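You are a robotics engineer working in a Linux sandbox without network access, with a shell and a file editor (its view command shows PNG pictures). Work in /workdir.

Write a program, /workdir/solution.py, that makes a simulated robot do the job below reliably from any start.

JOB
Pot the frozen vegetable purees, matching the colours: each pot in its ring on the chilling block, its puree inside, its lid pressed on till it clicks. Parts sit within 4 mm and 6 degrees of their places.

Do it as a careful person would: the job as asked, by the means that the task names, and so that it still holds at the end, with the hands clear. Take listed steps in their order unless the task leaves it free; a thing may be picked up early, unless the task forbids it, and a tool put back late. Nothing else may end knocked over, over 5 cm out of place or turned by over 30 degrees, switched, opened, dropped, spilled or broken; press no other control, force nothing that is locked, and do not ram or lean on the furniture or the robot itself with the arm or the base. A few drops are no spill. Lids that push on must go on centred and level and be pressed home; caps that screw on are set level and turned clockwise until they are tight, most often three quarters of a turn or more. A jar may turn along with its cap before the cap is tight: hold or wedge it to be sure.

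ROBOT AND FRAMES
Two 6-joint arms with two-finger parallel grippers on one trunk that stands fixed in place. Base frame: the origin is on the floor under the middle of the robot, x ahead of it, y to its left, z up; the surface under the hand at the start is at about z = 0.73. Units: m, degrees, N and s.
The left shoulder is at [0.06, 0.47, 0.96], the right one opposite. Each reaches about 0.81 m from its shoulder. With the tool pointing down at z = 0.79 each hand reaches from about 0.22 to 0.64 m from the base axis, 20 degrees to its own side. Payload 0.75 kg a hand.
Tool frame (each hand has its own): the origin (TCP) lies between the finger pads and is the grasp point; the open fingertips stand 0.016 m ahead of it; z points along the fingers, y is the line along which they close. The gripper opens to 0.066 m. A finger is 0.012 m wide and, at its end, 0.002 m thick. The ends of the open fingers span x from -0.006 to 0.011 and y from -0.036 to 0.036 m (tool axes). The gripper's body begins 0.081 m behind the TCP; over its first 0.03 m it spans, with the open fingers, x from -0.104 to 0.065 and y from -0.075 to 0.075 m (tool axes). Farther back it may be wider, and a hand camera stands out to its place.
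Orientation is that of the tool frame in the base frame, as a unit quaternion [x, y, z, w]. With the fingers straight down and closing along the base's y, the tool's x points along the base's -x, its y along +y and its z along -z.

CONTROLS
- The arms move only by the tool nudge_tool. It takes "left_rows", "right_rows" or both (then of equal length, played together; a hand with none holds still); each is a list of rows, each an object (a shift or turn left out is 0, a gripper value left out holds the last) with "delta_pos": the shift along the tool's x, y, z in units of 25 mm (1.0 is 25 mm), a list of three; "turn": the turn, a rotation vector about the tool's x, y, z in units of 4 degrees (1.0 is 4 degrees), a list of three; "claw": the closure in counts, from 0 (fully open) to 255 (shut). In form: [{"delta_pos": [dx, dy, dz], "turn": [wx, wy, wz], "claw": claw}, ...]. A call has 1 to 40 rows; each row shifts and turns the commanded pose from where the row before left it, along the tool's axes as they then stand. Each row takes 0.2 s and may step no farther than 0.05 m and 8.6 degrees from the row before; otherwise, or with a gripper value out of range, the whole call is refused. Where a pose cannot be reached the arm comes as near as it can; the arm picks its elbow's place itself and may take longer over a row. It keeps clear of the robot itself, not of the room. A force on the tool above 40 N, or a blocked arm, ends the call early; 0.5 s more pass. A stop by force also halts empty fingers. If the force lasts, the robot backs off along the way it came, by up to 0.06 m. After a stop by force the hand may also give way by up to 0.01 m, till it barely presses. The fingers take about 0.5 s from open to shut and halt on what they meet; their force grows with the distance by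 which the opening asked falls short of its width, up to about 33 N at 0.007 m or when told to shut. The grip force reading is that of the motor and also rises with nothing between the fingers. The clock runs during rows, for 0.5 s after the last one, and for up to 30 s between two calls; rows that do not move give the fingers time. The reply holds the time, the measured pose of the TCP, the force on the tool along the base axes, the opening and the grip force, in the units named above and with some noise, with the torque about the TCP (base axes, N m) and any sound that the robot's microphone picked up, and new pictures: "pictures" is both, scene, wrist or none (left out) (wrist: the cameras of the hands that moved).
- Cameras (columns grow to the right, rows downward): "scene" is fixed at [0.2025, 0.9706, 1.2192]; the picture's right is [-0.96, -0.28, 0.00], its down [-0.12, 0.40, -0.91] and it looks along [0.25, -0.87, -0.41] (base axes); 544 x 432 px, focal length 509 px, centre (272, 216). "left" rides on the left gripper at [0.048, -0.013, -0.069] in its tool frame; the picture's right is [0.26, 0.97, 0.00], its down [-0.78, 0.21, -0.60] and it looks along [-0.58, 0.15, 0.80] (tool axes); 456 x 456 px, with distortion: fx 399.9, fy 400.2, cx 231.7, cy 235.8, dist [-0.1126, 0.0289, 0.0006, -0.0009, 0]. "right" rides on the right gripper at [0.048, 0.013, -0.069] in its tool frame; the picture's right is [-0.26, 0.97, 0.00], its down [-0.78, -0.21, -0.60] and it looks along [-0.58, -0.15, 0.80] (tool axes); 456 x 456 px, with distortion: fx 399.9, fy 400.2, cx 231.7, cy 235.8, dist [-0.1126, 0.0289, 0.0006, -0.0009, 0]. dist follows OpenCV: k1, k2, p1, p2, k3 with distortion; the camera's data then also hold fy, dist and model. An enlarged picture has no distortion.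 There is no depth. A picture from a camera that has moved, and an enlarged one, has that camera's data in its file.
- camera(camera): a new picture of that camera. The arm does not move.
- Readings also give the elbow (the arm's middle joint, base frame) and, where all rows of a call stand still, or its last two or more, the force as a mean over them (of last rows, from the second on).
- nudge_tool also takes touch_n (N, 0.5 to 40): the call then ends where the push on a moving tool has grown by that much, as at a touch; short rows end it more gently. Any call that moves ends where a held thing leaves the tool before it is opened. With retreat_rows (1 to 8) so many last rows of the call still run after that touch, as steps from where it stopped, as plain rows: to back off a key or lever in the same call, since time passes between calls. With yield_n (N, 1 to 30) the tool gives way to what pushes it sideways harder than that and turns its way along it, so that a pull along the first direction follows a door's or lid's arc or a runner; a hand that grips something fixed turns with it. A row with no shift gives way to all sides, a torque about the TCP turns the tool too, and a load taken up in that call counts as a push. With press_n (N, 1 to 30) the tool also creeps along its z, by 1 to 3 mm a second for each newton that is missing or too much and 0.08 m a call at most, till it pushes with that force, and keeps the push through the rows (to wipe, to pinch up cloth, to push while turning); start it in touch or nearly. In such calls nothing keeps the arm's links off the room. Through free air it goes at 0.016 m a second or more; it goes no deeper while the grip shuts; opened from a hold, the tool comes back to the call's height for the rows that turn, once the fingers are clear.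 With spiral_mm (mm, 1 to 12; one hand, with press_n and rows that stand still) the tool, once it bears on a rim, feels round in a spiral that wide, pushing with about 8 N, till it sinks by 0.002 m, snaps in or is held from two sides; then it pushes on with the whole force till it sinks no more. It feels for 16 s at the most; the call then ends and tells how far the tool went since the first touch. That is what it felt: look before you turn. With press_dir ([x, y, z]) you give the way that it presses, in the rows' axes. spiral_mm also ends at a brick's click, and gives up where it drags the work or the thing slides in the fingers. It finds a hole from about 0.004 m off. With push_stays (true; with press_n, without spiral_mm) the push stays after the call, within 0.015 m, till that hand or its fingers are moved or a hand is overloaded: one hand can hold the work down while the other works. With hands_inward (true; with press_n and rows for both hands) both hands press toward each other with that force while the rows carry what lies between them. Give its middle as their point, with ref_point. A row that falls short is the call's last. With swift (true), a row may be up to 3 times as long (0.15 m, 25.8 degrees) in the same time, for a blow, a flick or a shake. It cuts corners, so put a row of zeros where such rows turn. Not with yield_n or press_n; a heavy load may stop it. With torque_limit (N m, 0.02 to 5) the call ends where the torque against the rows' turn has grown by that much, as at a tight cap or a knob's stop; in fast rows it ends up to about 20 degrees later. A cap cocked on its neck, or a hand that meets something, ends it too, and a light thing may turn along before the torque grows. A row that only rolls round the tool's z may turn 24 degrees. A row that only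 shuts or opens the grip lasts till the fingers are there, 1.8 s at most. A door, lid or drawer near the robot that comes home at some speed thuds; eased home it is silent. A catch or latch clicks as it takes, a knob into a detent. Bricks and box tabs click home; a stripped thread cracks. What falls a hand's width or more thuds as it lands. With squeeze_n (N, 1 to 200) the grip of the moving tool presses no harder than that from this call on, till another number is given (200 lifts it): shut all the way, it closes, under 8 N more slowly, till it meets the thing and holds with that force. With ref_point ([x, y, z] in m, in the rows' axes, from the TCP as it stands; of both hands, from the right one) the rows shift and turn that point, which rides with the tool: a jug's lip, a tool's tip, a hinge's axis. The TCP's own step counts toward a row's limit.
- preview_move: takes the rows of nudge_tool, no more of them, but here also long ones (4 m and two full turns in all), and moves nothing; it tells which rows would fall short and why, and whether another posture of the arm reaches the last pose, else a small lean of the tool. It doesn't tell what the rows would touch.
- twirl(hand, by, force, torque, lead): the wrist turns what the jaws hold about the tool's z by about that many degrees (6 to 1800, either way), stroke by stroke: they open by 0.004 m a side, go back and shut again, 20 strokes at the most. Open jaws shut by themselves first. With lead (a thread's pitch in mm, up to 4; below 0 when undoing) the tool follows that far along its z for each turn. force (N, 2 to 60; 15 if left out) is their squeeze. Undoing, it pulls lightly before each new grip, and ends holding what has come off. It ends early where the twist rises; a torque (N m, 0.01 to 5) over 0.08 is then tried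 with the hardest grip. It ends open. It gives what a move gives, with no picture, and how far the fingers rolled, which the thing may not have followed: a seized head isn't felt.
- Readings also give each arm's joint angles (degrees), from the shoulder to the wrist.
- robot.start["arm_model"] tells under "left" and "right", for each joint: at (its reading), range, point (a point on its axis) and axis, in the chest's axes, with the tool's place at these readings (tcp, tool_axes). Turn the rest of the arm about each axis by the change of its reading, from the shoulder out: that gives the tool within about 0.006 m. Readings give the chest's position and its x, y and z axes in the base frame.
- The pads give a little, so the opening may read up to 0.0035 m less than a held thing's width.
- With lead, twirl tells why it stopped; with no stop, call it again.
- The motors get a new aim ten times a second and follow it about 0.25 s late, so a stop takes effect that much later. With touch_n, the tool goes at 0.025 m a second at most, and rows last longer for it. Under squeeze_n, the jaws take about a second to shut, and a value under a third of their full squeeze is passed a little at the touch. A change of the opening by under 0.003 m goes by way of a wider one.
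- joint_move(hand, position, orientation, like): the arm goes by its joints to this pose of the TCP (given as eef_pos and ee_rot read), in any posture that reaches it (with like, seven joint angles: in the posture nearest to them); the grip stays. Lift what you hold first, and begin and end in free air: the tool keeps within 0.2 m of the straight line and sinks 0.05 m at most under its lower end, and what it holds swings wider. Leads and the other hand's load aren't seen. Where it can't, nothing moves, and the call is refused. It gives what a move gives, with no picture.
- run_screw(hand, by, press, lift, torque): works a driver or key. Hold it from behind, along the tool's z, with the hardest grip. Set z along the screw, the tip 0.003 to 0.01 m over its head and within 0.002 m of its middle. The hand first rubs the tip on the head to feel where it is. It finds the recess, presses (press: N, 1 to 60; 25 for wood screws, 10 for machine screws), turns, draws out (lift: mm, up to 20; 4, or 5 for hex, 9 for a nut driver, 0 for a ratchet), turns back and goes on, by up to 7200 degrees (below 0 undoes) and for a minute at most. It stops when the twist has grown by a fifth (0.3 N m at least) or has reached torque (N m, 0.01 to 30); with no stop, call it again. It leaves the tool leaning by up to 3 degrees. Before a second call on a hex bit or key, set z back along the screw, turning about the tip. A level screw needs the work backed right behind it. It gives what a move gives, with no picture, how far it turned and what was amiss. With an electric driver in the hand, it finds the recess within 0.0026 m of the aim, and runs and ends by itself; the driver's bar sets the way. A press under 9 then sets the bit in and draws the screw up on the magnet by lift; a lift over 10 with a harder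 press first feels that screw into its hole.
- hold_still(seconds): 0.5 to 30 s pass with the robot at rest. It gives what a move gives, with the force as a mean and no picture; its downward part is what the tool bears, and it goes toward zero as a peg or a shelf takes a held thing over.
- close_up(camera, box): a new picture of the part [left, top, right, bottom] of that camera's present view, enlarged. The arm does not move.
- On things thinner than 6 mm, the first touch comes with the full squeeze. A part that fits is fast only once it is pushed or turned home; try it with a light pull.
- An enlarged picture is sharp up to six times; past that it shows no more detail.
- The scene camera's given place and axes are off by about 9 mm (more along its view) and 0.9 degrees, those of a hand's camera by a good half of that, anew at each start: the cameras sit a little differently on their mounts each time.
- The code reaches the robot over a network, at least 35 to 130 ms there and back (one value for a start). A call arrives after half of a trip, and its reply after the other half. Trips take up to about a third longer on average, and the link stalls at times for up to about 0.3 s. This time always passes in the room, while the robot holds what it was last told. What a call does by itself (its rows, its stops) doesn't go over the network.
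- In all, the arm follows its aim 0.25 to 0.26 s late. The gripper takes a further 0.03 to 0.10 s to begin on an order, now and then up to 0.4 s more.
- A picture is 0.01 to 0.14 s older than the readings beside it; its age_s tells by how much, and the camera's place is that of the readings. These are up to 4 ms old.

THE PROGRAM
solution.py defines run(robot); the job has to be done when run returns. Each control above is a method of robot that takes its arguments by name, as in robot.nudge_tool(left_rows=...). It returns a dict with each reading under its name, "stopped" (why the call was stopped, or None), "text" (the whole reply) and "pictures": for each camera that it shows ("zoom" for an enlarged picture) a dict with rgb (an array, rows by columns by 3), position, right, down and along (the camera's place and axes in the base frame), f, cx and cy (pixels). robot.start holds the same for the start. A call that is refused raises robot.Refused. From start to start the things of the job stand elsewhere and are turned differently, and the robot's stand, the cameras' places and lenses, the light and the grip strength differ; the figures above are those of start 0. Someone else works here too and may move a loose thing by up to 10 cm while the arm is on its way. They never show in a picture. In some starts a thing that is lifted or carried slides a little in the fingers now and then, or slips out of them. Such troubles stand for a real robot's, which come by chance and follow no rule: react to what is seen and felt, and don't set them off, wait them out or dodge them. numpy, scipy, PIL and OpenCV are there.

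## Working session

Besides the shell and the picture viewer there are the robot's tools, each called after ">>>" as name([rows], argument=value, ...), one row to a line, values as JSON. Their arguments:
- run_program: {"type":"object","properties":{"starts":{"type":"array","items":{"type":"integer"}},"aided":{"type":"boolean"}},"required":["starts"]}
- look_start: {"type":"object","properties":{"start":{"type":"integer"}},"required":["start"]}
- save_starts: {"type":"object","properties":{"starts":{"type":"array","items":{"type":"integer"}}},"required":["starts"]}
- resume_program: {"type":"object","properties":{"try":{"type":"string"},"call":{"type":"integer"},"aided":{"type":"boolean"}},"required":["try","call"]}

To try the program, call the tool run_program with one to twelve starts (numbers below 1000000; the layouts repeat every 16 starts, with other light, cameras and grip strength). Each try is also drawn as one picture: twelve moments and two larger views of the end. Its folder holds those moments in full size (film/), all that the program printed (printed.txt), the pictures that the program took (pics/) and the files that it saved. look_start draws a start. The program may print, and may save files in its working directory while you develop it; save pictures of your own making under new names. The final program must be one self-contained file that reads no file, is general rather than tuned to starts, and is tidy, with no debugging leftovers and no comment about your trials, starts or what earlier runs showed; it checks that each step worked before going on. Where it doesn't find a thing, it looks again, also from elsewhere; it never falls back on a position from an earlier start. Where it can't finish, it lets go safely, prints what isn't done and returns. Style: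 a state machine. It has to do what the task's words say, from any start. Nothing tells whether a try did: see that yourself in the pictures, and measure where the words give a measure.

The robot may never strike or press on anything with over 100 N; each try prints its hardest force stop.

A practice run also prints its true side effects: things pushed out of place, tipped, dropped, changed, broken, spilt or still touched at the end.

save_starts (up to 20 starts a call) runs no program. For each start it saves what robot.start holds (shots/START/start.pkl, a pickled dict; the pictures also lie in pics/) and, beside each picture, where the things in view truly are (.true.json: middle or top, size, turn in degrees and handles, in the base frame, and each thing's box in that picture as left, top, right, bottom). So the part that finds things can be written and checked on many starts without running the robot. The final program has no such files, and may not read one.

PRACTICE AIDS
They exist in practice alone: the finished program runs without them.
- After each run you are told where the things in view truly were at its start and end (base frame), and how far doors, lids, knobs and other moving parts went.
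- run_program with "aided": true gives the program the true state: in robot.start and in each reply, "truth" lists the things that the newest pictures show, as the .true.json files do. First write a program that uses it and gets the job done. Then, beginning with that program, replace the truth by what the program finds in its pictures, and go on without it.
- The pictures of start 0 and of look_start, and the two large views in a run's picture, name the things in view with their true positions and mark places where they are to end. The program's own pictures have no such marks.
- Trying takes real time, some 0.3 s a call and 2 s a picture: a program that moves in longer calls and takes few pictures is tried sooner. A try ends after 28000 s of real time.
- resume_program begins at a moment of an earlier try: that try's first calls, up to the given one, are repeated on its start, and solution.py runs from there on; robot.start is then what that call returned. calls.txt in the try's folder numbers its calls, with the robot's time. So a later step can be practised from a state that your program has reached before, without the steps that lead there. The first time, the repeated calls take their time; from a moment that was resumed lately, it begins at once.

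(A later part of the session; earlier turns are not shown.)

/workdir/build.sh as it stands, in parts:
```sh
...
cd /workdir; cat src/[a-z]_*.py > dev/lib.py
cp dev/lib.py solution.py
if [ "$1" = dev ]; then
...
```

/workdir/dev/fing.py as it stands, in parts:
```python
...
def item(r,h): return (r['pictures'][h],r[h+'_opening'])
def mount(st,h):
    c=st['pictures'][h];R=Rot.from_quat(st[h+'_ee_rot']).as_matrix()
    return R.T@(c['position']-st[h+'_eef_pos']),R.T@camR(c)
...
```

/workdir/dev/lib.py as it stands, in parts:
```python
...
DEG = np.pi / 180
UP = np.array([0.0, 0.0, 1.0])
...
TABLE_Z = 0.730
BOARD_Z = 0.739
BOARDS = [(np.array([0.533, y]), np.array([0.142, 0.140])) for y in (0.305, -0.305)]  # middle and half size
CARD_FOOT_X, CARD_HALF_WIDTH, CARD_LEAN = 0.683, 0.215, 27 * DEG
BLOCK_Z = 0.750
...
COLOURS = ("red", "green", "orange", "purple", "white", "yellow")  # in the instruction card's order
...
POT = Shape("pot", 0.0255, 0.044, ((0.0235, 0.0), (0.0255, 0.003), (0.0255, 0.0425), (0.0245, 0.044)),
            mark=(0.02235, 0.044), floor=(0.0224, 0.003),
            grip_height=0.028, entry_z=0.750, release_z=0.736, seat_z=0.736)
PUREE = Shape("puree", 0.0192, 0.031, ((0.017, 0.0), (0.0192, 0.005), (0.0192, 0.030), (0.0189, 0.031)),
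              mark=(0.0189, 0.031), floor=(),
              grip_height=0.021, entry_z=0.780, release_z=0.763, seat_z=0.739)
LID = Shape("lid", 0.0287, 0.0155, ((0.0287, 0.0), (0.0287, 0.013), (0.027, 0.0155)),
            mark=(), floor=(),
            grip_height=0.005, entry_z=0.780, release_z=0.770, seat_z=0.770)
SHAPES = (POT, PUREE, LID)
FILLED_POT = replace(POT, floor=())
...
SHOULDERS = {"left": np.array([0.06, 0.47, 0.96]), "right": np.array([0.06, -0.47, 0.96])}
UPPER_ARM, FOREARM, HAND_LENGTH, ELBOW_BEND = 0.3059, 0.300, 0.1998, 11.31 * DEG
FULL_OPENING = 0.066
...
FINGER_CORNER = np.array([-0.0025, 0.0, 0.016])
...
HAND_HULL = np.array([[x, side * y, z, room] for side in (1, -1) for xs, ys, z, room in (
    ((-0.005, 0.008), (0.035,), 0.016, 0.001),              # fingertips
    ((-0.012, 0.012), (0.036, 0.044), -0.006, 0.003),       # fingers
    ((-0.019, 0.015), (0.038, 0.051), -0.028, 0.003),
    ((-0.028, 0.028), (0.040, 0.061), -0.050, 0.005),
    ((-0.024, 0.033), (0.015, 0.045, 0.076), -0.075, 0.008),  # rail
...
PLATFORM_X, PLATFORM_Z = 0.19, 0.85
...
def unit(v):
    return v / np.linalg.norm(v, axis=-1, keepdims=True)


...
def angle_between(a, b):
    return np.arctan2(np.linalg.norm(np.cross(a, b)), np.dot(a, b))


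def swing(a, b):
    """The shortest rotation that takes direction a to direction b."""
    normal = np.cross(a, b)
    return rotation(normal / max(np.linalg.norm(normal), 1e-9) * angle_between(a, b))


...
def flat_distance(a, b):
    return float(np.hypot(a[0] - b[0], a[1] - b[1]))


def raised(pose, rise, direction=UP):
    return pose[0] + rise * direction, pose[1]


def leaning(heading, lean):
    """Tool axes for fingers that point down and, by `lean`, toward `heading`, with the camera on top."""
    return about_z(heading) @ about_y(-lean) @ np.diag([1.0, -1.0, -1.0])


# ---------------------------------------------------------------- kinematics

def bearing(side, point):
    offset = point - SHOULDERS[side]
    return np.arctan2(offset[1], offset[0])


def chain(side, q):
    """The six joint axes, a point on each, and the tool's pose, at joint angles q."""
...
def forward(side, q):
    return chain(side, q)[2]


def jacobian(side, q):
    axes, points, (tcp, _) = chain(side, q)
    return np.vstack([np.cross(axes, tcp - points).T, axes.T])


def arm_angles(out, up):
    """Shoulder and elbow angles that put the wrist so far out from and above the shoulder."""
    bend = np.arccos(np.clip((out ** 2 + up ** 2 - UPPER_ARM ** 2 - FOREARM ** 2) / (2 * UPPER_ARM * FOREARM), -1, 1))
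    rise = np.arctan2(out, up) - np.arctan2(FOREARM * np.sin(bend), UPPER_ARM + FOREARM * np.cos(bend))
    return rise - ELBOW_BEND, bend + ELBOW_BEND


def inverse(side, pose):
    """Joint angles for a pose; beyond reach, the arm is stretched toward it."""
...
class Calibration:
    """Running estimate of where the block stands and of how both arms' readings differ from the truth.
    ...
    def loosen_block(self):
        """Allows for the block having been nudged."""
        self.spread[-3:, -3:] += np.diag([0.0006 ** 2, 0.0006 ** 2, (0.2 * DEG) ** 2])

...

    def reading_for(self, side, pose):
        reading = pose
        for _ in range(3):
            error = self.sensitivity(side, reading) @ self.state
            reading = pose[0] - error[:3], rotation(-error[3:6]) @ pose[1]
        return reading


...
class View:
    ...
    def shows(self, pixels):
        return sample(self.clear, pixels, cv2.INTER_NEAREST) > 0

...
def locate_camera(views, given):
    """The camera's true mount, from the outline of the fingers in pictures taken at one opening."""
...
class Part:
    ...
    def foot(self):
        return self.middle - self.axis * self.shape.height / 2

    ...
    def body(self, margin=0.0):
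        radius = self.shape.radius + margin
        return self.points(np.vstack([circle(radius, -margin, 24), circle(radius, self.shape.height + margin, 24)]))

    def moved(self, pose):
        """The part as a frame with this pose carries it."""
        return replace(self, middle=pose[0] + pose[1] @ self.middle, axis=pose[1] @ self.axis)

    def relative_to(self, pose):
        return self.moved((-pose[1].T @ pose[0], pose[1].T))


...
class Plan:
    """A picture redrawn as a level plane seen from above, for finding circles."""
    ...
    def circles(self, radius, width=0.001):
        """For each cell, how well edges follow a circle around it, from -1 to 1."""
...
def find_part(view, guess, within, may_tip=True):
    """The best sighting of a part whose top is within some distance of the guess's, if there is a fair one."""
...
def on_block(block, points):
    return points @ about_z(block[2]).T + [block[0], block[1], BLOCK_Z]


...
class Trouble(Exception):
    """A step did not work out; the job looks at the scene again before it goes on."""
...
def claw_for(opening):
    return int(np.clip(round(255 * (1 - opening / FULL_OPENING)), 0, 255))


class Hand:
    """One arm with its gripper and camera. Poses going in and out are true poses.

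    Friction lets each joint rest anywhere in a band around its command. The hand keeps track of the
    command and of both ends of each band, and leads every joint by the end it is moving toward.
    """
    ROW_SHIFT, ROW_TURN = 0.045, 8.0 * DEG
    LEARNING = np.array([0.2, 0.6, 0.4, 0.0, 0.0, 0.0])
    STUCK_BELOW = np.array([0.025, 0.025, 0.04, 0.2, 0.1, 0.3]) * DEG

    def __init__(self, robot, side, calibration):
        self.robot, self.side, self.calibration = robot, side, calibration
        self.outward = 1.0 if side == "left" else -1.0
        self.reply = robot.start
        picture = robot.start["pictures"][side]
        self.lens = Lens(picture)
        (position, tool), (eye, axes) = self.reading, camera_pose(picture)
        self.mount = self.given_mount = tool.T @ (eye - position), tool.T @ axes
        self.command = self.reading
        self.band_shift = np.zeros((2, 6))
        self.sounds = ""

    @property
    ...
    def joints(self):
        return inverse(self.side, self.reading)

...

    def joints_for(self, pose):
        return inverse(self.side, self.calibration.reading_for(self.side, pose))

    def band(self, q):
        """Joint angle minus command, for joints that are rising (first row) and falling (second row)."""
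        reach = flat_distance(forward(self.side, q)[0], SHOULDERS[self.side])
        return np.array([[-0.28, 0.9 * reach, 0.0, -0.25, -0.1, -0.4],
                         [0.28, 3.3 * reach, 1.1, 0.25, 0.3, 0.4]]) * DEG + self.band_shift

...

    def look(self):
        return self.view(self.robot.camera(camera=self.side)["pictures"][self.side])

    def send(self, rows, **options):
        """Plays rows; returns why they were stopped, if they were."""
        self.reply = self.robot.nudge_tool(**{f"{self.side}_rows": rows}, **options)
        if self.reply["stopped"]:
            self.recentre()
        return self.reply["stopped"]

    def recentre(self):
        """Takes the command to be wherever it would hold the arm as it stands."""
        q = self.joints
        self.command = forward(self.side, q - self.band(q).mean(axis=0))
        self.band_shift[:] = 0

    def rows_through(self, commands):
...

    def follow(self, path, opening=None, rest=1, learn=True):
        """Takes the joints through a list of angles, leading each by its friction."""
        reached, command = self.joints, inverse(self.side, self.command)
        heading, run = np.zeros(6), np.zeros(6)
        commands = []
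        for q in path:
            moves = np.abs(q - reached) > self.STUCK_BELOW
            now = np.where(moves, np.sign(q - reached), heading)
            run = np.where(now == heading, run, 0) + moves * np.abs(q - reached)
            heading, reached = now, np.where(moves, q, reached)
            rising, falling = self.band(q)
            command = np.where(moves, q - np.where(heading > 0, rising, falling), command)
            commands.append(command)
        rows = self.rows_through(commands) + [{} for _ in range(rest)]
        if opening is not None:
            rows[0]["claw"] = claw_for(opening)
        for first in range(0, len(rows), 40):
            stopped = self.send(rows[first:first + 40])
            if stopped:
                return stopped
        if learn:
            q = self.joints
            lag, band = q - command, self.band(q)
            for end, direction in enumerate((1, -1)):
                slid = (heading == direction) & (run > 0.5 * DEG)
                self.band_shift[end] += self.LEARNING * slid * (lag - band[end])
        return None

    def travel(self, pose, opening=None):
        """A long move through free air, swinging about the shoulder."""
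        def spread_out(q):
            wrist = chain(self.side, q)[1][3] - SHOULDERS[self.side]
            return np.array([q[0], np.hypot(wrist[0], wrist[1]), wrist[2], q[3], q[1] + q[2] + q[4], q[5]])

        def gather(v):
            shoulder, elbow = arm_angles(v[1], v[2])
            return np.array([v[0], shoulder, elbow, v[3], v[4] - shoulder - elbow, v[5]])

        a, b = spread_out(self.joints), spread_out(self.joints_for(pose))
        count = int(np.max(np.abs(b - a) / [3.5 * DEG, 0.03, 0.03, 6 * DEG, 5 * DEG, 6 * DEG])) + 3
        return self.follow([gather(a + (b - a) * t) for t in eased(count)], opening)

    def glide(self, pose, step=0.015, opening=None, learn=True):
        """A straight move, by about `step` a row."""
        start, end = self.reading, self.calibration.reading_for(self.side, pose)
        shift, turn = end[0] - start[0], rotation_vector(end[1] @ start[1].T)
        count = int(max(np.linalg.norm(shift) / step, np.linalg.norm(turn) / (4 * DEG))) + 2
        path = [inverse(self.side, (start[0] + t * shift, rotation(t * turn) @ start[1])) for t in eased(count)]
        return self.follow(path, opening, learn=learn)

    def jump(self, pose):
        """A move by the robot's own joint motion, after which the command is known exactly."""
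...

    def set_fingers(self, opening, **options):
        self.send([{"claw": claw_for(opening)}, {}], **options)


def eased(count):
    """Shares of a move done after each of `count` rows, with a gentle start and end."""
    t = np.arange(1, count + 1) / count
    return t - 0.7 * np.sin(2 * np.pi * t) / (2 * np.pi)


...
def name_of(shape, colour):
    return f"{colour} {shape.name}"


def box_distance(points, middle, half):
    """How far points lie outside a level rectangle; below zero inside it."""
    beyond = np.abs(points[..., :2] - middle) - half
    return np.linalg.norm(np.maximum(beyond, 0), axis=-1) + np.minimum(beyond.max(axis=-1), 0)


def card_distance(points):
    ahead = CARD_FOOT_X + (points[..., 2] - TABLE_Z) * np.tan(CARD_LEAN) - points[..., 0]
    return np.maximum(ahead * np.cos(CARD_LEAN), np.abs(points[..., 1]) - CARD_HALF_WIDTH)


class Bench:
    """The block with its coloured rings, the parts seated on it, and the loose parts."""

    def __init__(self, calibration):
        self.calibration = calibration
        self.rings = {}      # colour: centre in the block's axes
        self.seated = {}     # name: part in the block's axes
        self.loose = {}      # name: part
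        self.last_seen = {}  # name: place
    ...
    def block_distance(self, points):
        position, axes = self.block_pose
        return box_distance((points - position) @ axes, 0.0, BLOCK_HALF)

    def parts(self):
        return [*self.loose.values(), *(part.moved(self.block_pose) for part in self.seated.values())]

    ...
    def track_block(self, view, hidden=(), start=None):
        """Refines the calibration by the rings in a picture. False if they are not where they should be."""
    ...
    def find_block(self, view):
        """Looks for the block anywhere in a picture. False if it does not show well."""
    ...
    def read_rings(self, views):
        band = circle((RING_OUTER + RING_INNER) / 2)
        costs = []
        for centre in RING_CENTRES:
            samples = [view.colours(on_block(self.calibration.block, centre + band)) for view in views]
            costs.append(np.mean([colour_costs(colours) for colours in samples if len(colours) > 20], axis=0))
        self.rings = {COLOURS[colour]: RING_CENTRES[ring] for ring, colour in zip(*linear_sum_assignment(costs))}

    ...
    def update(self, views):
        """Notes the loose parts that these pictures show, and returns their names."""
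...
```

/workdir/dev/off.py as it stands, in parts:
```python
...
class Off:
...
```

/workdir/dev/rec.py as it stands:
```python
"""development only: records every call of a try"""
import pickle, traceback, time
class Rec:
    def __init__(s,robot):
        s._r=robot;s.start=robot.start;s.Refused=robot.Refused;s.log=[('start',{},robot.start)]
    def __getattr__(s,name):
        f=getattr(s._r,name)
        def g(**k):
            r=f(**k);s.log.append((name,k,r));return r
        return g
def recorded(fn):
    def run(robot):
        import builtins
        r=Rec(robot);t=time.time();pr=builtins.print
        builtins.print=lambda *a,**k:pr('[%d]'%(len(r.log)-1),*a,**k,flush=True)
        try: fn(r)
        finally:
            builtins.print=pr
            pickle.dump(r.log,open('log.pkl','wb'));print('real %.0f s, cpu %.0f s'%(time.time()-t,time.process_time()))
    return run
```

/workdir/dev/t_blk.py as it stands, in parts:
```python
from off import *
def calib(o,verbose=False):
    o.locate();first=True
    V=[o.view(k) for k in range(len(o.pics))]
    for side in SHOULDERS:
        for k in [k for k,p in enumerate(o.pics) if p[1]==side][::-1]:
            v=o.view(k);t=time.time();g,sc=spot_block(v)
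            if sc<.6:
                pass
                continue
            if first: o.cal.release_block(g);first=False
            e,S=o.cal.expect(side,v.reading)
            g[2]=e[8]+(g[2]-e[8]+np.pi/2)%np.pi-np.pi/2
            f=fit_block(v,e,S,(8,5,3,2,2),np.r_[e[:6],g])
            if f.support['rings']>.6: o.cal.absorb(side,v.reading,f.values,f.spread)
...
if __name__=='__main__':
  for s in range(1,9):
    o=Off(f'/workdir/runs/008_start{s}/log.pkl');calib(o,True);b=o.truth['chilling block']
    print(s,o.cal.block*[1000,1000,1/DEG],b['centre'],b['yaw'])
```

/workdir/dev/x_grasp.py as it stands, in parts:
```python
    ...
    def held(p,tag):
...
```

```bash
cd /workdir && python3 - <<'EOF'
s=open('src/a_base.py').read()
s=s.replace('''# ---------------------------------------------------------------- kinematics
''','''def box_distance(points, middle, half):
    """How far points lie outside a level rectangle; below zero inside it."""
    beyond = np.abs(points[..., :2] - middle) - half
    return np.linalg.norm(np.maximum(beyond, 0), axis=-1) + np.minimum(beyond.max(axis=-1), 0)


def card_distance(points):
    """How far points lie in front of the instruction card, or beside it."""
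    ahead = CARD_FOOT_X + (points[..., 2] - TABLE_Z) * np.tan(CARD_LEAN) - points[..., 0]
    return np.maximum(ahead * np.cos(CARD_LEAN), np.abs(points[..., 1]) - CARD_HALF_WIDTH)


def hull_at(pose):
    return HAND_HULL[:, :3] @ pose[1].T + pose[0]


# ---------------------------------------------------------------- kinematics
''')
s=s.replace('''    def reading_for(self, side, pose):
        reading = pose
        for _ in range(3):''','''    def reading_for(self, side, pose, rounds=3):
        reading = pose
        for _ in range(rounds):''')
open('src/a_base.py','w').write(s)

s=open('src/e_bench.py').read()
old=s[s.index('def box_distance'):s.index('class Bench')]
s=s.replace(old,'')
open('src/e_bench.py','w').write(s)

s=open('src/d_hand.py').read()
s=s.replace('''    STUCK_BELOW =''','''    COMPLIANCE = np.array([0.3, 0.3, 0.33, 0.5, 0.35, 0.5]) * DEG  # per newton metre
    STUCK_BELOW =''')
s=s.replace('''        self.sounds = ""
''','''        self.heard = ""
''')
s=s.replace('''    def joints_for(self, pose):
        return inverse(self.side, self.calibration.reading_for(self.side, pose))
''','''    def joints_for(self, pose, rounds=3):
        return inverse(self.side, self.calibration.reading_for(self.side, pose, rounds))

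    def miss(self, pose, point=FINGER_CORNER):
        """How far a point that rides with the tool is from where this pose would put it."""
        position, tool = self.pose
        return position + tool @ point - pose[0] - pose[1] @ point
''')
s=s.replace('''    def look(self):
        return self.view(self.robot.camera(camera=self.side)["pictures"][self.side])
''','''    def picture(self):
        return self.robot.camera(camera=self.side)["pictures"][self.side]

    def look(self):
        return self.view(self.picture())
''')
old=s[s.index('    def send(self'):s.index('    def recentre')]
s=s.replace(old,'''    def send(self, rows):
        for first in range(0, len(rows), 40):
            self.reply = self.robot.nudge_tool(**{f"{self.side}_rows": rows[first:first + 40]})
            self.heard += str(self.reply.get("heard", ""))
            if self.reply["stopped"]:
                self.recentre()
                raise Trouble(self.reply["stopped"])

''')
s=s.replace('''        for first in range(0, len(rows), 40):
            stopped = self.send(rows[first:first + 40])
            if stopped:
                return stopped
''','''        self.send(rows)
''')
s=s.replace('''                self.band_shift[end] += self.LEARNING * slid * (lag - band[end])
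        return None
''','''                self.band_shift[end] += self.LEARNING * slid * np.clip(lag - band[end], -DEG, DEG)
''')
s=s.replace("def follow(self, path, opening=None, rest=1, learn=True):","def follow(self, path, opening=None, learn=True):")
s=s.replace("rows = self.rows_through(commands) + [{} for _ in range(rest)]","rows = self.rows_through(commands) + [{}]")
old=s[s.index('    def travel(self'):s.index('    def glide')]
s=s.replace(old,'''    def swing_path(self, goal, bow):
        """Joint angles that swing the hand about the shoulder, drawn in by `bow` on the way and never dipping."""
        def spread_out(q):
            _, points, (tcp, _) = chain(self.side, q)
            wrist = points[3] - SHOULDERS[self.side]
            return np.array([q[0], np.hypot(wrist[0], wrist[1]), wrist[2], q[3], q[1] + q[2] + q[4], q[5], tcp[2]])

        def gather(t):
            waist, out, up, roll, pitch, turn, tcp_z = a + (b - a) * t
            out = max(out - 2 * bow * np.sqrt(max(t * (1 - t), 0)), min(out, 0.2))
            for _ in range(2):
                shoulder, elbow = arm_angles(out, up)
                q = np.array([waist, shoulder, elbow, roll, max(pitch - shoulder - elbow, least_pitch), turn])
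                up += tcp_z - forward(self.side, q)[0][2]
            return q

        a, b, least_pitch = spread_out(self.joints), spread_out(goal), min(self.joints[4], goal[4])
        count = int(np.max(np.abs(b - a) / [3.5 * DEG, 0.03, 0.03, 6 * DEG, 5 * DEG, 6 * DEG, 0.03]) + bow / 0.02) + 3
        return [gather(t) for t in eased(count)]

    def travel(self, pose, opening=None):
        """A long move through free air that keeps the hand and its load off the instruction card."""
        def room(q):
            pose = forward(self.side, q)
            return min(card_distance(hull_at(pose)).min(), card_distance(pose[0]) - 0.035)

        goal = self.joints_for(pose)
        enough = min(0.03, room(self.joints), room(goal)) - 0.003
        paths = [self.swing_path(goal, bow) for bow in (0.0, 0.03, 0.06, 0.09, 0.12)]
        self.follow(max(paths, key=lambda path: min(enough, *map(room, path))), opening)
        if np.linalg.norm(self.miss(pose)) > 0.02:
            raise Trouble("the arm fell short")

''')
s=s.replace('''        return self.follow(path, opening, learn=learn)
''','''        self.follow(path, opening, learn)

    def line_up(self, pose, tolerance, point=FINGER_CORNER):
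        """Glides to a pose, and again while a point that rides with the tool is not over its place."""
        for _ in range(4):
            self.glide(pose, 0.012)
            if np.linalg.norm(self.miss(pose, point)[:2]) < tolerance:
                return
        if np.linalg.norm(self.miss(pose, point)) > 3 * tolerance:
            raise Trouble("the hand would not line up")

    def lower(self, pose, point=FINGER_CORNER):
        """Glides gently to a pose that something may keep it from; returns how far above it the hand stays."""
        self.glide(pose, 0.008, learn=False)
        return self.miss(pose, point)[2]

    def bear_down(self, force):
        """Winds the joints up so that the tool, which is in touch, presses straight down with about this force."""
        q = self.joints
        start = inverse(self.side, self.command)
        end = q - self.band(q).mean(axis=0) - self.COMPLIANCE * jacobian(self.side, q)[2] * force
        self.send(self.rows_through([start + (end - start) * t for t in (0.4, 0.7, 1.0)]) + [{}])
''')
s=s.replace('''    def set_fingers(self, opening, **options):
        self.send([{"claw": claw_for(opening)}, {}], **options)
''','''    def set_fingers(self, opening):
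        self.send([{"claw": claw_for(opening)}, {}])

    def grips(self, shape):
        return abs(self.opening - (2 * shape.radius - 0.0015)) < 0.005
''')
open('src/d_hand.py','w').write(s)
EOF
cat > src/f_plan.py <<'EOF'


# ---------------------------------------------------------------- choosing poses

LEANS = np.arange(10, 43, 4) * DEG
HEADINGS = np.arange(0, 360, 10) * DEG


def hold_at(part, lean, height):
    """A part in the axes of a tool that leans so and has the corner of its fingertips at a height on the part."""
    tool = leaning(0.0, lean)
    return replace(part, middle=FINGER_CORNER + tool.T @ [0.0015, 0, part.shape.height / 2 - height], axis=tool.T @ UP)


def hand_pose(hold, part, heading):
    """The pose of a hand with this heading at which what it holds coincides with `part`."""
    level = leaning(heading, 0.0)
    tool = swing(UP, part.axis) @ swing(level @ hold.axis, UP) @ level
    return part.middle - tool @ hold.middle, tool


def strain(q):
    """How awkward a posture is: near 0 if it is comfortable, infinite if the arm cannot take it."""
    waist, shoulder, elbow, roll, pitch, turn = np.abs(q[0]) / DEG, *(q[1:3] / DEG), *(np.abs(q[3:]) / DEG)
    if not (waist < 110 and -60 < shoulder < 68 and 26 < elbow < 165 and roll < 160 and 9 < pitch < 115 and turn < 168):
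        return np.inf
    excess = np.array([(55 - elbow) / 15, (elbow - 140) / 20, (28 - pitch) / 10, (roll - 80) / 50, (turn - 155) / 12])
    return float(np.sum(np.maximum(excess, 0) ** 2))


@dataclass
class Move:
    """One hand's carrying of a part to its seat or, for want of reach, to a spot on the table."""
    cost: float
    hand: Hand = None
    hold: Part = None
    heading: float = 0.0
    goal: Part = None
    to_seat: bool = True


class Planner:
    """Rates the hands' poses by posture and by the room around them, apart from the named parts."""

    def __init__(self, bench, ignoring=()):
        self.bench = bench
        self.others = [part for part in bench.parts() if part.name not in ignoring]
        self.columns = np.array([[*part.middle[:2], part.shape.radius + 0.004 + np.sin(part.tilt) * part.shape.height / 2,
                                  part.body()[:, 2].max()] for part in self.others]).reshape(-1, 4)
        self.tables = {}

    def crowding(self, pose):
        points, room = hull_at(pose), HAND_HULL[:, 3]
        x, y, z = points.T
        at_x, at_y, radius, top = self.columns.T[:, :, None]
        gaps = np.vstack([z - TABLE_Z, card_distance(points), np.maximum(x - PLATFORM_X, z - PLATFORM_Z),
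                          np.maximum(self.bench.block_distance(points) - 0.002, z - BLOCK_Z),
                          np.maximum(np.hypot(x - at_x, y - at_y) - radius, z - top)])
        boards = np.array([np.maximum(box_distance(points, *board) - 0.004, z - BOARD_Z) for board in BOARDS])
        slack, board_slack = (((g - room) / (0.001 + 0.5 * room)).min(axis=1) for g in (gaps, boards))
        return np.inf if slack.min() < -1 else 3 * (np.exp(-slack).sum() + np.exp(-np.maximum(board_slack, -0.7)).sum())

    def rate(self, hand, pose):
        """The cost of a pose, and its joint angles."""
        q = inverse(hand.side, pose)
        if q[2] < ELBOW_BEND + 1e-3:
            return np.inf, q
        cost = self.crowding(pose)
        if cost < np.inf:
            q = hand.joints_for(pose, rounds=1)
        return cost + strain(q), q

    def easiest(self, hand, poses, near):
        """Of some poses, each with a cost of its own, the best for an arm that comes from joint angles `near`."""
        rated = [(self.rate(hand, pose), own, k) for k, (pose, own) in enumerate(poses)]
        return min((cost + own + 0.5 * np.abs(q - near).sum(), k) for (cost, q), own, k in rated)

    def best_heading(self, hand, hold, part):
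        cost, k = self.easiest(hand, [(hand_pose(hold, part, heading), 0.0) for heading in HEADINGS], hand.joints)
        return cost, HEADINGS[k]

    def viewpoint(self, hand, target, eye_z, near=None):
        """Cost and pose of a look at a place, slanting enough to show how a part there leans."""
        poses = []
        for lean, heading in product((42, 34, 26), HEADINGS):
            tool = leaning(heading, lean * DEG)
            ray = tool @ hand.mount[1] @ [0.0, -0.2, 1.0]
            poses.append(((target + ray * (eye_z - target[2]) / ray[2] - tool @ hand.mount[0], tool), (42 - lean) / 6))
        cost, k = self.easiest(hand, poses, hand.joints if near is None else near)
        return cost, poses[k][0]

    def table(self, hand, part):
        """Cost and last joint angle of holding a part where it is, by lean and heading."""
        if (hand, part) not in self.tables:
            holds = [hold_at(part, lean, part.shape.grip_height) for lean in LEANS]
            rated = [[self.rate(hand, hand_pose(hold, part, heading)) for heading in HEADINGS] for hold in holds]
            self.tables[hand, part] = np.array([[(cost, q[5]) for cost, q in row] for row in rated]).transpose(2, 0, 1)
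        return self.tables[hand, part]

    def leg(self, hand, part, goal, failed=()):
        """The best way for one hand to carry a part to a goal, if possible not with a heading that has failed."""
        (pick, pick_turn), (place, place_turn) = self.table(hand, part), self.table(hand, goal)
        pick = pick + 0.3 * (pick_turn * hand.outward > 0) + 0.5 * ((LEANS[:, None] - 26 * DEG) / (14 * DEG)) ** 2
        for side, heading in failed:
            pick = pick + 2.0 * (side == hand.side) * (np.cos(HEADINGS - heading) > 0.9)
        total = pick[:, :, None] + place[:, None, :] + 0.08 * (pick_turn[:, :, None] - place_turn[:, None, :]) ** 2
        lean, heading, _ = np.unravel_index(total.argmin(), total.shape)
        return Move(total.min(), hand, hold_at(part, LEANS[lean], part.shape.grip_height), HEADINGS[heading], goal)

    def free_spots(self, part):
        """The part as it would stand at the roomiest flat places between the arms."""
        spots = []
        for x, y in product(np.arange(0.27, 0.66, 0.015), np.arange(-0.30, 0.301, 0.015)):
            place = np.array([x, y, TABLE_Z])
            to_boards = min(box_distance(place, *board) for board in BOARDS)
            to_parts = min((flat_distance(place, other.middle) - other.shape.radius for other in self.others), default=1.0)
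            room = min(abs(to_boards) + 0.008, self.bench.block_distance(place), card_distance(place), to_parts - 0.005)
            if room > part.shape.radius + 0.016:
                place[2] = (BOARD_Z if to_boards < 0 else TABLE_Z) + part.shape.height / 2
                spots.append((min(room, 0.075) - 0.1 * abs(y) - 0.03 * x, replace(part, middle=place, axis=UP)))
        chosen = []
        for _, spot in sorted(spots, key=lambda item: -item[0]):
            if len(chosen) < 10 and all(flat_distance(spot.middle, other.middle) > 0.055 for other in chosen):
                chosen.append(spot)
        return chosen

    def plan(self, hands, part, seat, failed=()):
        """The first move of the best way to seat a part; its cost is infinite if there is none."""
        best = min((self.leg(hand, part, seat, failed) for hand in hands), key=lambda move: move.cost)
        to_beat = best.cost
        for spot in self.free_spots(part) if to_beat > 6 else ():
            first = min((self.leg(hand, part, spot, failed) for hand in hands), key=lambda move: move.cost)
            total = 4 + first.cost + min(self.leg(hand, spot, seat).cost for hand in hands)
            if total < to_beat:
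                best, to_beat = replace(first, to_seat=False), total
        return best
EOF
cat > src/g_job.py <<'EOF'


# ---------------------------------------------------------------- the job

class State(Enum):
    SURVEY = auto()
    CHOOSE = auto()
    SEARCH = auto()
    APPROACH = auto()
    GRASP = auto()
    CARRY = auto()
    SET_DOWN = auto()
    VERIFY = auto()
    PRESS = auto()
    RECOVER = auto()
    INSPECT = auto()
    DONE = auto()


# Places of the hand for looking over the table: distance from the shoulder and outward bearing in degrees.
SURVEY_STATIONS = ((0.34, 18), (0.58, 10), (0.62, -2), (0.62, -18), (0.62, -38), (0.62, -62), (0.34, -18))
SEARCH_PLACES = [np.array([x, y, BOARD_Z]) for x in (0.27, 0.43, 0.59, 0.74) for y in np.arange(-0.54, 0.55, 0.18)
                 if card_distance(np.array([x, y, TABLE_Z])) > 0]
CARRY_Z = 0.812    # of a carried part's underside
LOOK_Z = 0.96      # of the camera for a close look
MOST_SETBACKS = 8  # for any one part


class Job:
    """The state machine. Each state's method does one step, checks it, and returns the next state."""

    def __init__(self, robot):
        self.robot = robot
        self.calibration = Calibration()
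        self.bench = Bench(self.calibration)
        self.hands = [Hand(robot, side, self.calibration) for side in SHOULDERS]
        self.hand = None    # the one at work; the other is parked
        self.shape, self.colour = None, None  # of the part in work
        self.move = None
        self.origin = None  # the part in work as it stood
        self.held = None    # the same in tool axes, while the hand holds it
        self.clicked = set()
        self.setbacks = Counter()
        self.failed = {}    # name: (side, heading) of the grasps that went wrong

    @property
    def name(self):
        return name_of(self.shape, self.colour) if self.shape else "survey"

    def run(self):
        state = State.SURVEY
        while state is not State.DONE and sum(self.setbacks.values()) < 10 * MOST_SETBACKS:
            try:
                state = getattr(self, state.name.lower())()
            except (Trouble, self.robot.Refused) as trouble:
                print(f"{self.name}, {state.name.lower()}: {trouble}")
                self.setbacks[self.name] += 1
                state = State.RECOVER
        self.finish()

    # ---- helpers

    def planner(self):
        return Planner(self.bench, (self.name, name_of(POT, self.colour)) if self.shape else ())

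    @staticmethod
    def station(hand, distance, azimuth, z=1.06):
        angle = azimuth * DEG * hand.outward
        position = SHOULDERS[hand.side] * [1, 1, 0] + [distance * np.cos(angle), distance * np.sin(angle), z]
        return position, leaning(angle + 20 * DEG * hand.outward, 34 * DEG)

    def use(self, hand):
        """Parks the other hand, if that one was at work."""
        if self.hand not in (None, hand):
            self.hand.travel(self.station(self.hand, *SURVEY_STATIONS[0]))
        self.hand = hand

    def observe(self, target, eye_z=LOOK_Z, hands=None, near=None):
        """Takes the handiest camera over a place and returns its view."""
        planner = Planner(self.bench)
        options = [(*planner.viewpoint(hand, target, eye_z, near), hand) for hand in hands or self.hands]
        cost, pose, hand = min(options, key=lambda option: option[0] + 3 * (option[2] is not self.hand))
        if cost == np.inf:
            raise Trouble("no hand can look there")
        self.use(hand)
        hand.travel(pose, FULL_OPENING)
        return hand.look()

    def check_block(self, view, hidden=()):
        if not self.bench.track_block(view, hidden):
            raise Trouble("the block is not where it was")

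    def check_hold(self):
        """Measures how the part sits in the fingers; returns the view."""
        if not self.hand.grips(self.shape):
            raise Trouble("the part has left the fingers")
        view = self.hand.look()
        sighting = find_part(view, self.held.moved(view.pose), 0.015, may_tip=self.shape is POT)
        if sighting is None:
            raise Trouble("the part does not show between the fingers")
        hold = sighting.part.relative_to(view.pose)
        note("hold", (hold.middle - self.held.middle) * 1000, angle_between(hold.axis, self.held.axis) / DEG, sighting.quality)
        self.held = hold if self.shape is POT else replace(hold, axis=self.held.axis)
        return view

    # ---- states

    def survey(self):
        """Looks over the table with each hand, finding its camera's mount, the block and the parts."""
        again = self.setbacks["survey"]
        for hand in self.hands:
            hand.jump(self.station(hand, *SURVEY_STATIONS[0]))
        self.hand, shots = None, []
        for hand in self.hands:
            self.use(hand)
            pictures = []
            for distance, azimuth in SURVEY_STATIONS:
                hand.travel(self.station(hand, distance - 0.02 * again, azimuth - 5 * again), FULL_OPENING)
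                pictures.append(hand.picture())
            hand.mount, support = locate_camera([hand.view(picture) for picture in pictures], hand.given_mount)
            if support < 0.7:
                raise Trouble("the fingers do not show clearly")
            if not any([self.bench.find_block(hand.view(picture)) for picture in pictures]):
                raise Trouble("the block does not show")
            for eye_z, turn in ((1.04, 15), (0.97, 70), (0.92, 25)):
                middle = on_block(self.calibration.block, np.zeros(3))
                near = inverse(hand.side, (middle, leaning(bearing(hand.side, middle) + turn * DEG * hand.outward, 0.7)))
                hand.travel(Planner(self.bench).viewpoint(hand, middle, eye_z, near)[1])
                pictures.append(hand.picture())
                self.check_block(hand.view(pictures[-1]))
            shots += [(hand, picture) for picture in pictures]
        views = [hand.view(picture) for hand, picture in shots]
        self.bench.read_rings(views)
        self.bench.update(views)
        note("survey", self.calibration.block, len(self.bench.loose))
        return State.CHOOSE

    def choose(self):
        """Picks the next part in the card's order, pots, then purees, then lids, and plans its move."""
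        for (stage, self.shape), self.colour in product(enumerate(SHAPES), COLOURS):
            ready = stage == 0 or name_of(SHAPES[stage - 1], self.colour) in self.bench.seated
            if not ready or self.name in self.bench.seated or self.setbacks[self.name] >= MOST_SETBACKS:
                continue
            if self.name not in self.bench.loose:
                return State.SEARCH
            seat = self.bench.goal(self.shape, self.colour, self.shape.release_z)
            self.move = self.planner().plan(self.hands, self.bench.loose[self.name], seat, self.failed.get(self.name, ()))
            note("plan", self.name, self.bench.loose[self.name].middle, self.move.cost, self.move.hand.side, self.move.to_seat or self.move.goal.middle)
            if self.move.cost < np.inf:
                return State.APPROACH
        return State.INSPECT

    def search(self):
        """Looks for a missing part, first around where it was last seen, then all over the table."""
        last = self.bench.last_seen.get(self.name)
        places = list(SEARCH_PLACES)
        place = places.pop(0) if last is None else np.r_[last[:2], BOARD_Z]
        while True:
            if self.name in self.bench.update([self.observe(place, 1.06 - 0.03 * (self.setbacks[self.name] % 3))]):
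                return State.CHOOSE
            if not places:
                self.setbacks[self.name] += 2
                raise Trouble("it is nowhere to be seen")
            anchor = place if last is None else (place + 2 * last) / 3
            place = places.pop(int(np.argmin([flat_distance(other, anchor) for other in places])))

    def approach(self):
        """Looks closely at the part and its neighbours, and fits the plan to what shows."""
        move, part = self.move, self.bench.loose[self.name]
        near = move.hand.joints_for(hand_pose(move.hold, part, move.heading))
        view = self.observe(part.top, hands=[move.hand], near=near)
        if self.name not in self.bench.update([view]):
            del self.bench.loose[self.name]
            raise Trouble("it is not where it was")
        self.origin = self.bench.loose[self.name]
        leg = self.planner().leg(self.hand, self.origin, move.goal, self.failed.get(self.name, ()))
        note("look", (self.origin.middle - part.middle) * 1000, self.origin.tilt / DEG, leg.cost, angle_between(leg.hold.axis, -UP) / DEG, leg.heading / DEG)
        if leg.cost > move.cost + 3:
            raise Trouble("it cannot be taken as planned")
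        self.move = replace(leg, to_seat=move.to_seat)
        return State.GRASP

    def grasp(self):
        hand, move, shape = self.hand, self.move, self.shape
        self.failed.setdefault(self.name, []).append((hand.side, move.heading))
        clear = shape.height - shape.grip_height + 0.008
        hand.travel(raised(hand_pose(move.hold, self.origin, move.heading), 0.06, self.origin.axis))
        sighting = find_part(hand.look(), self.origin, 0.012, may_tip=False)
        if sighting is None:
            raise Trouble("it does not show under the hand")
        note("hover", (sighting.part.middle - self.origin.middle) * 1000, sighting.quality)
        self.origin = sighting.part
        pose = hand_pose(move.hold, self.origin, move.heading)
        hand.line_up(raised(pose, clear, self.origin.axis), 0.002)
        if hand.lower(pose) > 0.004:
            raise Trouble("the fingers met something on the way down")
        note("down", hand.miss(pose) * 1000, hand.joints / DEG)
        hold = self.origin.relative_to(hand.pose)
        hand.set_fingers(0.0)
        if not hand.grips(shape):
            raise Trouble("the fingers did not close on it")
        self.held = replace(hold, middle=hold.middle * [1, 0, 1], axis=unit(hold.axis * [1, 0, 1]))
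        del self.bench.loose[self.name]
        self.failed[self.name].pop()
        hand.glide(raised(pose, max(CARRY_Z - self.origin.foot[2], 0.03)))
        self.check_hold()
        return State.CARRY

    def carry(self):
        cost, self.move.heading = self.planner().best_heading(self.hand, self.held, self.move.goal)
        if cost == np.inf:
            raise Trouble("it cannot be set down as it is held")
        self.hand.travel(raised(hand_pose(self.held, self.move.goal, self.move.heading), CARRY_Z - self.move.goal.foot[2]))
        return State.SET_DOWN

    def set_down(self):
        """Lowers the part into its seat or onto its spot, aiming by fresh pictures, and lets go."""
        hand, shape, move = self.hand, self.shape, self.move

        def pose_at(foot_z):
            goal = self.bench.goal(shape, self.colour, foot_z) if move.to_seat else move.goal
            return raised(hand_pose(self.held, goal, move.heading), foot_z - goal.foot[2])

        def aim():
            view = self.check_hold()
            if move.to_seat:
                self.check_block(view, [self.held.moved(view.pose)])

        entry_z, release_z = (shape.entry_z, shape.release_z) if move.to_seat else (move.goal.foot[2],) * 2
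        self.calibration.loosen_block()
        aim()
        hand.glide(pose_at(entry_z + 0.012))
        aim()
        hand.heard = ""
        hand.line_up(pose_at(entry_z + 0.005), 0.0012 if move.to_seat else 0.003, self.held.foot)
        note("lined", hand.miss(pose_at(entry_z + 0.005), self.held.foot) * 1000, hand.joints / DEG)
        for foot_z in sorted({max(entry_z - 0.007, release_z), release_z}, reverse=True):
            short = hand.lower(pose_at(foot_z), self.held.foot)
            note("lower", hand.miss(pose_at(foot_z), self.held.foot) * 1000, hand.reply[f"{hand.side}_force"])
            if short > 0.0045:
                raise Trouble("it does not go down all the way")
        hand.set_fingers(FULL_OPENING)
        self.held = None
        if not move.to_seat:
            self.bench.note(move.goal)
        self.bench.last_seen[self.name] = move.goal.middle
        hand.glide(raised(pose_at_release := hand.pose, 0.06))
        return State.VERIFY if move.to_seat else State.CHOOSE

    def verify(self):
        """Checks by a slanting look that the part sits where it belongs."""
        seat = self.bench.goal(self.shape, self.colour, self.shape.seat_z)
        view = self.observe(seat.top, hands=[self.hand])
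        self.check_block(view, [seat])
        part = self.bench.confirm(view, self.shape, self.colour)
        if part is None:
            raise Trouble("it does not sit in its place")
        self.bench.seat(part)
        return State.PRESS if self.shape is LID else State.CHOOSE

    def press(self):
        """Presses on the middle of the lid with shut fingertips, harder and harder, until it clicks."""
        hand, lid = self.hand, self.bench.goal(LID, self.colour, LID.seat_z)
        poses = [(hand_pose(hold_at(lid, lean, LID.height + 0.001), lid, heading), lean / (20 * DEG))
                 for lean, heading in product(LEANS, HEADINGS)]
        pose = poses[self.planner().easiest(hand, poses, hand.joints)[1]][0]
        hand.travel(raised(pose, 0.04), 0.0)
        hand.line_up(raised(pose, 0.008), 0.002)
        hand.lower(raised(pose, -0.001))
        for force in (14, 20, 26, 31, 35):
            hand.bear_down(force)
            note("press", force, hand.miss(pose) * 1000, hand.reply[f"{hand.side}_force"], hand.heard)
            if "snap" in hand.heard:
                self.clicked.add(self.colour)
                break
        hand.glide(raised(pose, 0.06))
        if self.colour not in self.clicked:
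            self.bench.note(self.bench.seated.pop(self.name).moved(self.bench.block_pose))
            raise Trouble("it did not click")
        return State.CHOOSE

    def recover(self):
        """Gets the hand out of the work and decides how to go on."""
        if self.hand is None or not self.bench.loose and not self.bench.seated:
            return State.SURVEY if self.setbacks["survey"] < 4 else State.DONE
        hand = self.hand
        if self.held is not None and not hand.grips(self.shape):
            self.held, self.bench.last_seen[self.name] = None, hand.pose[0]
        if self.held is None:
            hand.set_fingers(FULL_OPENING)
        hand.glide(raised(hand.pose, max(0.86 - hand.pose[0][2], 0.01)))
        hand.jump(raised(hand.pose, 0.01))
        if self.held is None:
            return State.CHOOSE
        if self.setbacks[self.name] % 3 == 0:
            self.move = replace(self.move, goal=self.origin, to_seat=False)
        return State.CARRY

    def inspect(self):
        """Looks once more at each lid."""
        view, self.shape = None, LID
        for self.colour in COLOURS:
            if self.name not in self.bench.seated or view and self.bench.confirm(view, LID, self.colour):
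                continue
            view = self.observe(self.bench.goal(LID, self.colour, LID.seat_z).top, 1.0)
            self.check_block(view)
            if not self.bench.confirm(view, LID, self.colour):
                print("INSPECT FAILED", self.name)
        return State.DONE

    def finish(self):
        """Parks the hand and tells what is not done."""
        self.use(None)
        undone = [name_of(shape, colour) for shape, colour in product(SHAPES, COLOURS)
                  if name_of(shape, colour) not in self.bench.seated]
        print("Not done: " + ", ".join(undone) if undone else "All six pots are filled and their lids have clicked.")


def run(robot):
    Job(robot).run()
EOF
python3 - <<'EOF'
s=open('/workdir/src/e_bench.py').read()
s+='''
    def confirm(self, view, shape, colour):
        """The part as a slanting view shows it in its seat, or None if it does not sit there."""
        seat = self.goal(shape, colour, shape.seat_z)
        if shape is PUREE:
            pot = find_part(view, replace(self.goal(POT, colour, POT.seat_z), shape=FILLED_POT), 0.005, may_tip=False)
            if pot is None:
                return None
            self.seat(replace(pot.part, shape=POT))
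            seat = self.goal(shape, colour, shape.seat_z)
            plan = Plan(view, seat.top[2], seat.top, 0.035)
            peaks = [(flat_distance(place, seat.top), score) for place, score in plan.peaks(plan.circles(shape.mark[0]), 0.2, 0.002)]
            note("puree", pot.quality, np.array(peaks[:2]))
            return seat if any(distance < 0.005 and score > 0.5 for distance, score in peaks) else None
        sighting = find_part(view, seat, 0.008)
        if sighting is None:
            return None
        part = sighting.part
        note("confirm", part.name, (part.middle - seat.middle) * 1000, part.tilt / DEG, sighting.quality)
        seated = flat_distance(part.middle, seat.middle) < 0.004 and abs(part.middle[2] - seat.middle[2]) < 0.005
        return part if seated and part.tilt < 6 * DEG else None
'''
open('/workdir/src/e_bench.py','w').write(s)
EOF
cat >> dev/rec.py <<'EOF'
def note(*a):
    f=lambda x:(np.array2string(x,precision=3 if np.abs(x).max(initial=0)<1 else 1,suppress_small=True,max_line_width=200).replace('\n','') if isinstance(x,np.ndarray) else '%.2f'%x if isinstance(x,float) else str(x))
    open('notes.txt','a').write('[%d] '%(len(REC[0].log)-1)+' '.join(map(f,a))+'\n')
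REC=[]
EOF
sed -i 's/r=Rec(robot);t=time.time()/r=Rec(robot);REC[:]=[r];t=time.time()/; s/builtins.print=lambda \*a,\*\*k:pr(.\[%d\].%(len(r.log)-1),\*a,\*\*k,flush=True)/builtins.print=lambda *a,**k:(pr("[%d]"%(len(r.log)-1),*a,**k,flush=True),note("!!!",*a))/' dev/rec.py; cat dev/rec.py | tail -18; ./build.sh dev; echo "def note(*a): pass" >> dev/lib.py; sed -i 's|^cp dev/lib.py solution.py|cp dev/lib.py solution.py; echo "def note(*a): pass" >> dev/lib.py|' build.sh; ./build.sh dev
cd dev; cat > t_plan.py <<'EOF'
from t_blk import *
for s in range(1,9):
    o=Off(f'/workdir/runs/008_start{s}/log.pkl');cal,M=pickle.load(open(f'cal{s}.pkl','rb'));o.cal.__dict__=cal.__dict__
    for k in M: o.H[k].mount=M[k]
    b=Bench(o.cal);V=[o.view(k) for k in range(len(o.pics))];b.read_rings([V[7],V[4],V[15],V[12]]);b.update(V)
    for p in b.loose.values():
        if p.shape is not POT: p.axis=UP
    out=[];t=time.time()
    for sh,c in product(SHAPES,COLOURS):
        n=name_of(sh,c);txt=n[0]+sh.name[:2]
        for it in range(3):
            m=Planner(b,(n,name_of(POT,c))).plan(o.H.values(),b.loose[n],b.goal(sh,c,sh.release_z))
            txt+=' %s%.1f/%d'%(m.hand.side[0],m.cost,round(angle_between(m.hold.axis,-UP)/DEG))
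            if m.to_seat or m.cost==np.inf: break
            b.note(m.goal);txt+='>(%.2f,%.2f)'%tuple(m.goal.middle[:2])
        b.seat(b.goal(sh,c,sh.seat_z));out.append(txt)
    print(s,'%.0fs'%(time.time()-t),' | '.join(out))
EOF
python3 t_plan.py
```

```text
        f=getattr(s._r,name)
        def g(**k):
            r=f(**k);s.log.append((name,k,r));return r
        return g
def recorded(fn):
    def run(robot):
        import builtins
        r=Rec(robot);REC[:]=[r];t=time.time();pr=builtins.print
        builtins.print=lambda *a,**k:(pr("[%d]"%(len(r.log)-1),*a,**k,flush=True),note("!!!",*a))
        try: fn(r)
        finally:
            builtins.print=pr
            pickle.dump(r.log,open('log.pkl','wb'));print('real %.0f s, cpu %.0f s'%(time.time()-t,time.process_time()))
    return run
def note(*a):
    f=lambda x:(np.array2string(x,precision=3 if np.abs(x).max(initial=0)<1 else 1,suppress_small=True,max_line_width=200).replace('\n','') if isinstance(x,np.ndarray) else '%.2f'%x if isinstance(x,float) else str(x))
    open('notes.txt','a').write('[%d] '%(len(REC[0].log)-1)+' '.join(map(f,a))+'\n')
REC=[]
1 14s rpo l0.0/26>(0.27,0.06) r0.1/26 | gpo l0.9/42 | opo l0.1/26 | ppo l1.0/38 | wpo l0.1/26 | ypo l0.0/26 | rpu r0.0/26 | gpu r0.9/38 | opu l0.0/26 | ppu l1.6/38 | wpu r0.1/26 | ypu l0.0/26 | rli r0.5/30 | gli r2.1/34 | oli r3.3/10>(0.36,0.00) l0.6/22 | pli r2.0/18 | wli r0.2/26 | yli r2.4/38
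2 15s rpo l0.0/26>(0.33,0.12) r0.2/34 | gpo l0.6/38 | opo l0.3/30 | ppo l0.9/38 | wpo l0.8/34 | ypo l0.0/26 | rpu l0.0/26>(0.33,0.12) r0.3/34 | gpu r2.9/42 | opu l0.1/26 | ppu l0.9/38 | wpu l0.0/26 | ypu l0.0/26 | rli r2.0/30 | gli l2.0/38 | oli r0.8/22>(0.33,-0.06) l0.6/26 | pli r0.9/22 | wli r0.5/30 | yli r2.7/42
3 14s rpo r0.1/26 | gpo l0.6/34 | opo l0.0/26 | ppo l1.0/38 | wpo l1.9/42 | ypo l0.8/38 | rpu l0.0/26>(0.35,0.03) r0.1/26 | gpu r0.8/38 | opu l1.2/42 | ppu r0.0/26 | wpu l0.0/26 | ypu l0.0/26 | rli r8.1/10>(0.33,0.00) r0.6/26 | gli r3.1/34 | oli r2.5/14>(0.33,-0.06) l0.5/26 | pli r1.5/18 | wli r0.1/26 | yli r2.0/34
4 29s rpo l0.0/26>(0.33,0.09) r0.0/26 | gpo l1.8/42 | opo l0.2/30 | ppo l1.2/42 | wpo l0.3/30 | ypo l0.0/26 | rpu l0.0/26>(0.33,0.09) r0.0/26 | gpu r1.0/38 | opu r0.0/26>(0.32,-0.10) l0.2/30 | ppu r0.0/26 | wpu r0.2/26 | ypu l0.0/26 | rli r6.2/26 | gli r2.2/34 | oli r3.5/10>(0.33,-0.09) l0.7/30 | pli r2.9/14 | wli r0.4/26 | yli r8.8/38
5 30s rpo l0.0/26>(0.33,0.08) r0.1/30 | gpo linf/10 | opo l0.5/30 | ppo r0.5/34 | wpo l0.4/34 | ypo l0.0/26 | rpu l0.0/26>(0.33,0.08) r0.1/30 | gpu r2.1/42 | opu l0.3/34 | ppu r0.0/26 | wpu r0.1/30 | ypu l0.1/26 | rli r2.4/26 | gli r3.8/38 | oli r0.8/22>(0.39,-0.06) l0.8/30 | pli linf/10 | wli r0.3/30 | yli r2.1/38>(0.33,0.06) l0.5/22
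6 13s rpo l0.2/30 | gpo l1.4/42 | opo l0.0/26 | ppo l6.0/42 | wpo l0.3/30 | ypo l0.1/26 | rpu l0.1/30 | gpu r0.4/30 | opu r0.1/26 | ppu l2.6/42 | wpu r0.0/26 | ypu l0.1/26 | rli r5.9/38 | gli r1.0/26 | oli r0.9/30 | pli r1.2/26 | wli r0.5/22 | yli r0.2/26
7 32s rpo r0.0/30 | gpo l0.3/30 | opo l0.0/26 | ppo l0.2/34 | wpo l0.3/26 | ypo l0.0/26 | rpu l3.2/42 | gpu r0.5/34 | opu r0.0/26>(0.33,0.09) l0.0/26 | ppu l0.3/30 | wpu r0.2/26 | ypu l0.0/26 | rli r6.4/26 | gli r9.4/30 | oli linf/10 | pli r4.5/10 | wli r0.3/26 | yli r7.7/34
8 20s rpo l0.0/26 | gpo l0.3/34 | opo l0.6/30 | ppo l0.0/26 | wpo l0.2/26 | ypo l5.7/38 | rpu l0.0/26 | gpu r0.0/26 | opu r0.0/26 | ppu l0.0/26 | wpu r0.1/26 | ypu l1.0/38 | rli l2.3/22 | gli linf/10 | oli r0.1/26 | pli r7.7/34 | wli r0.7/26 | yli linf/10
```

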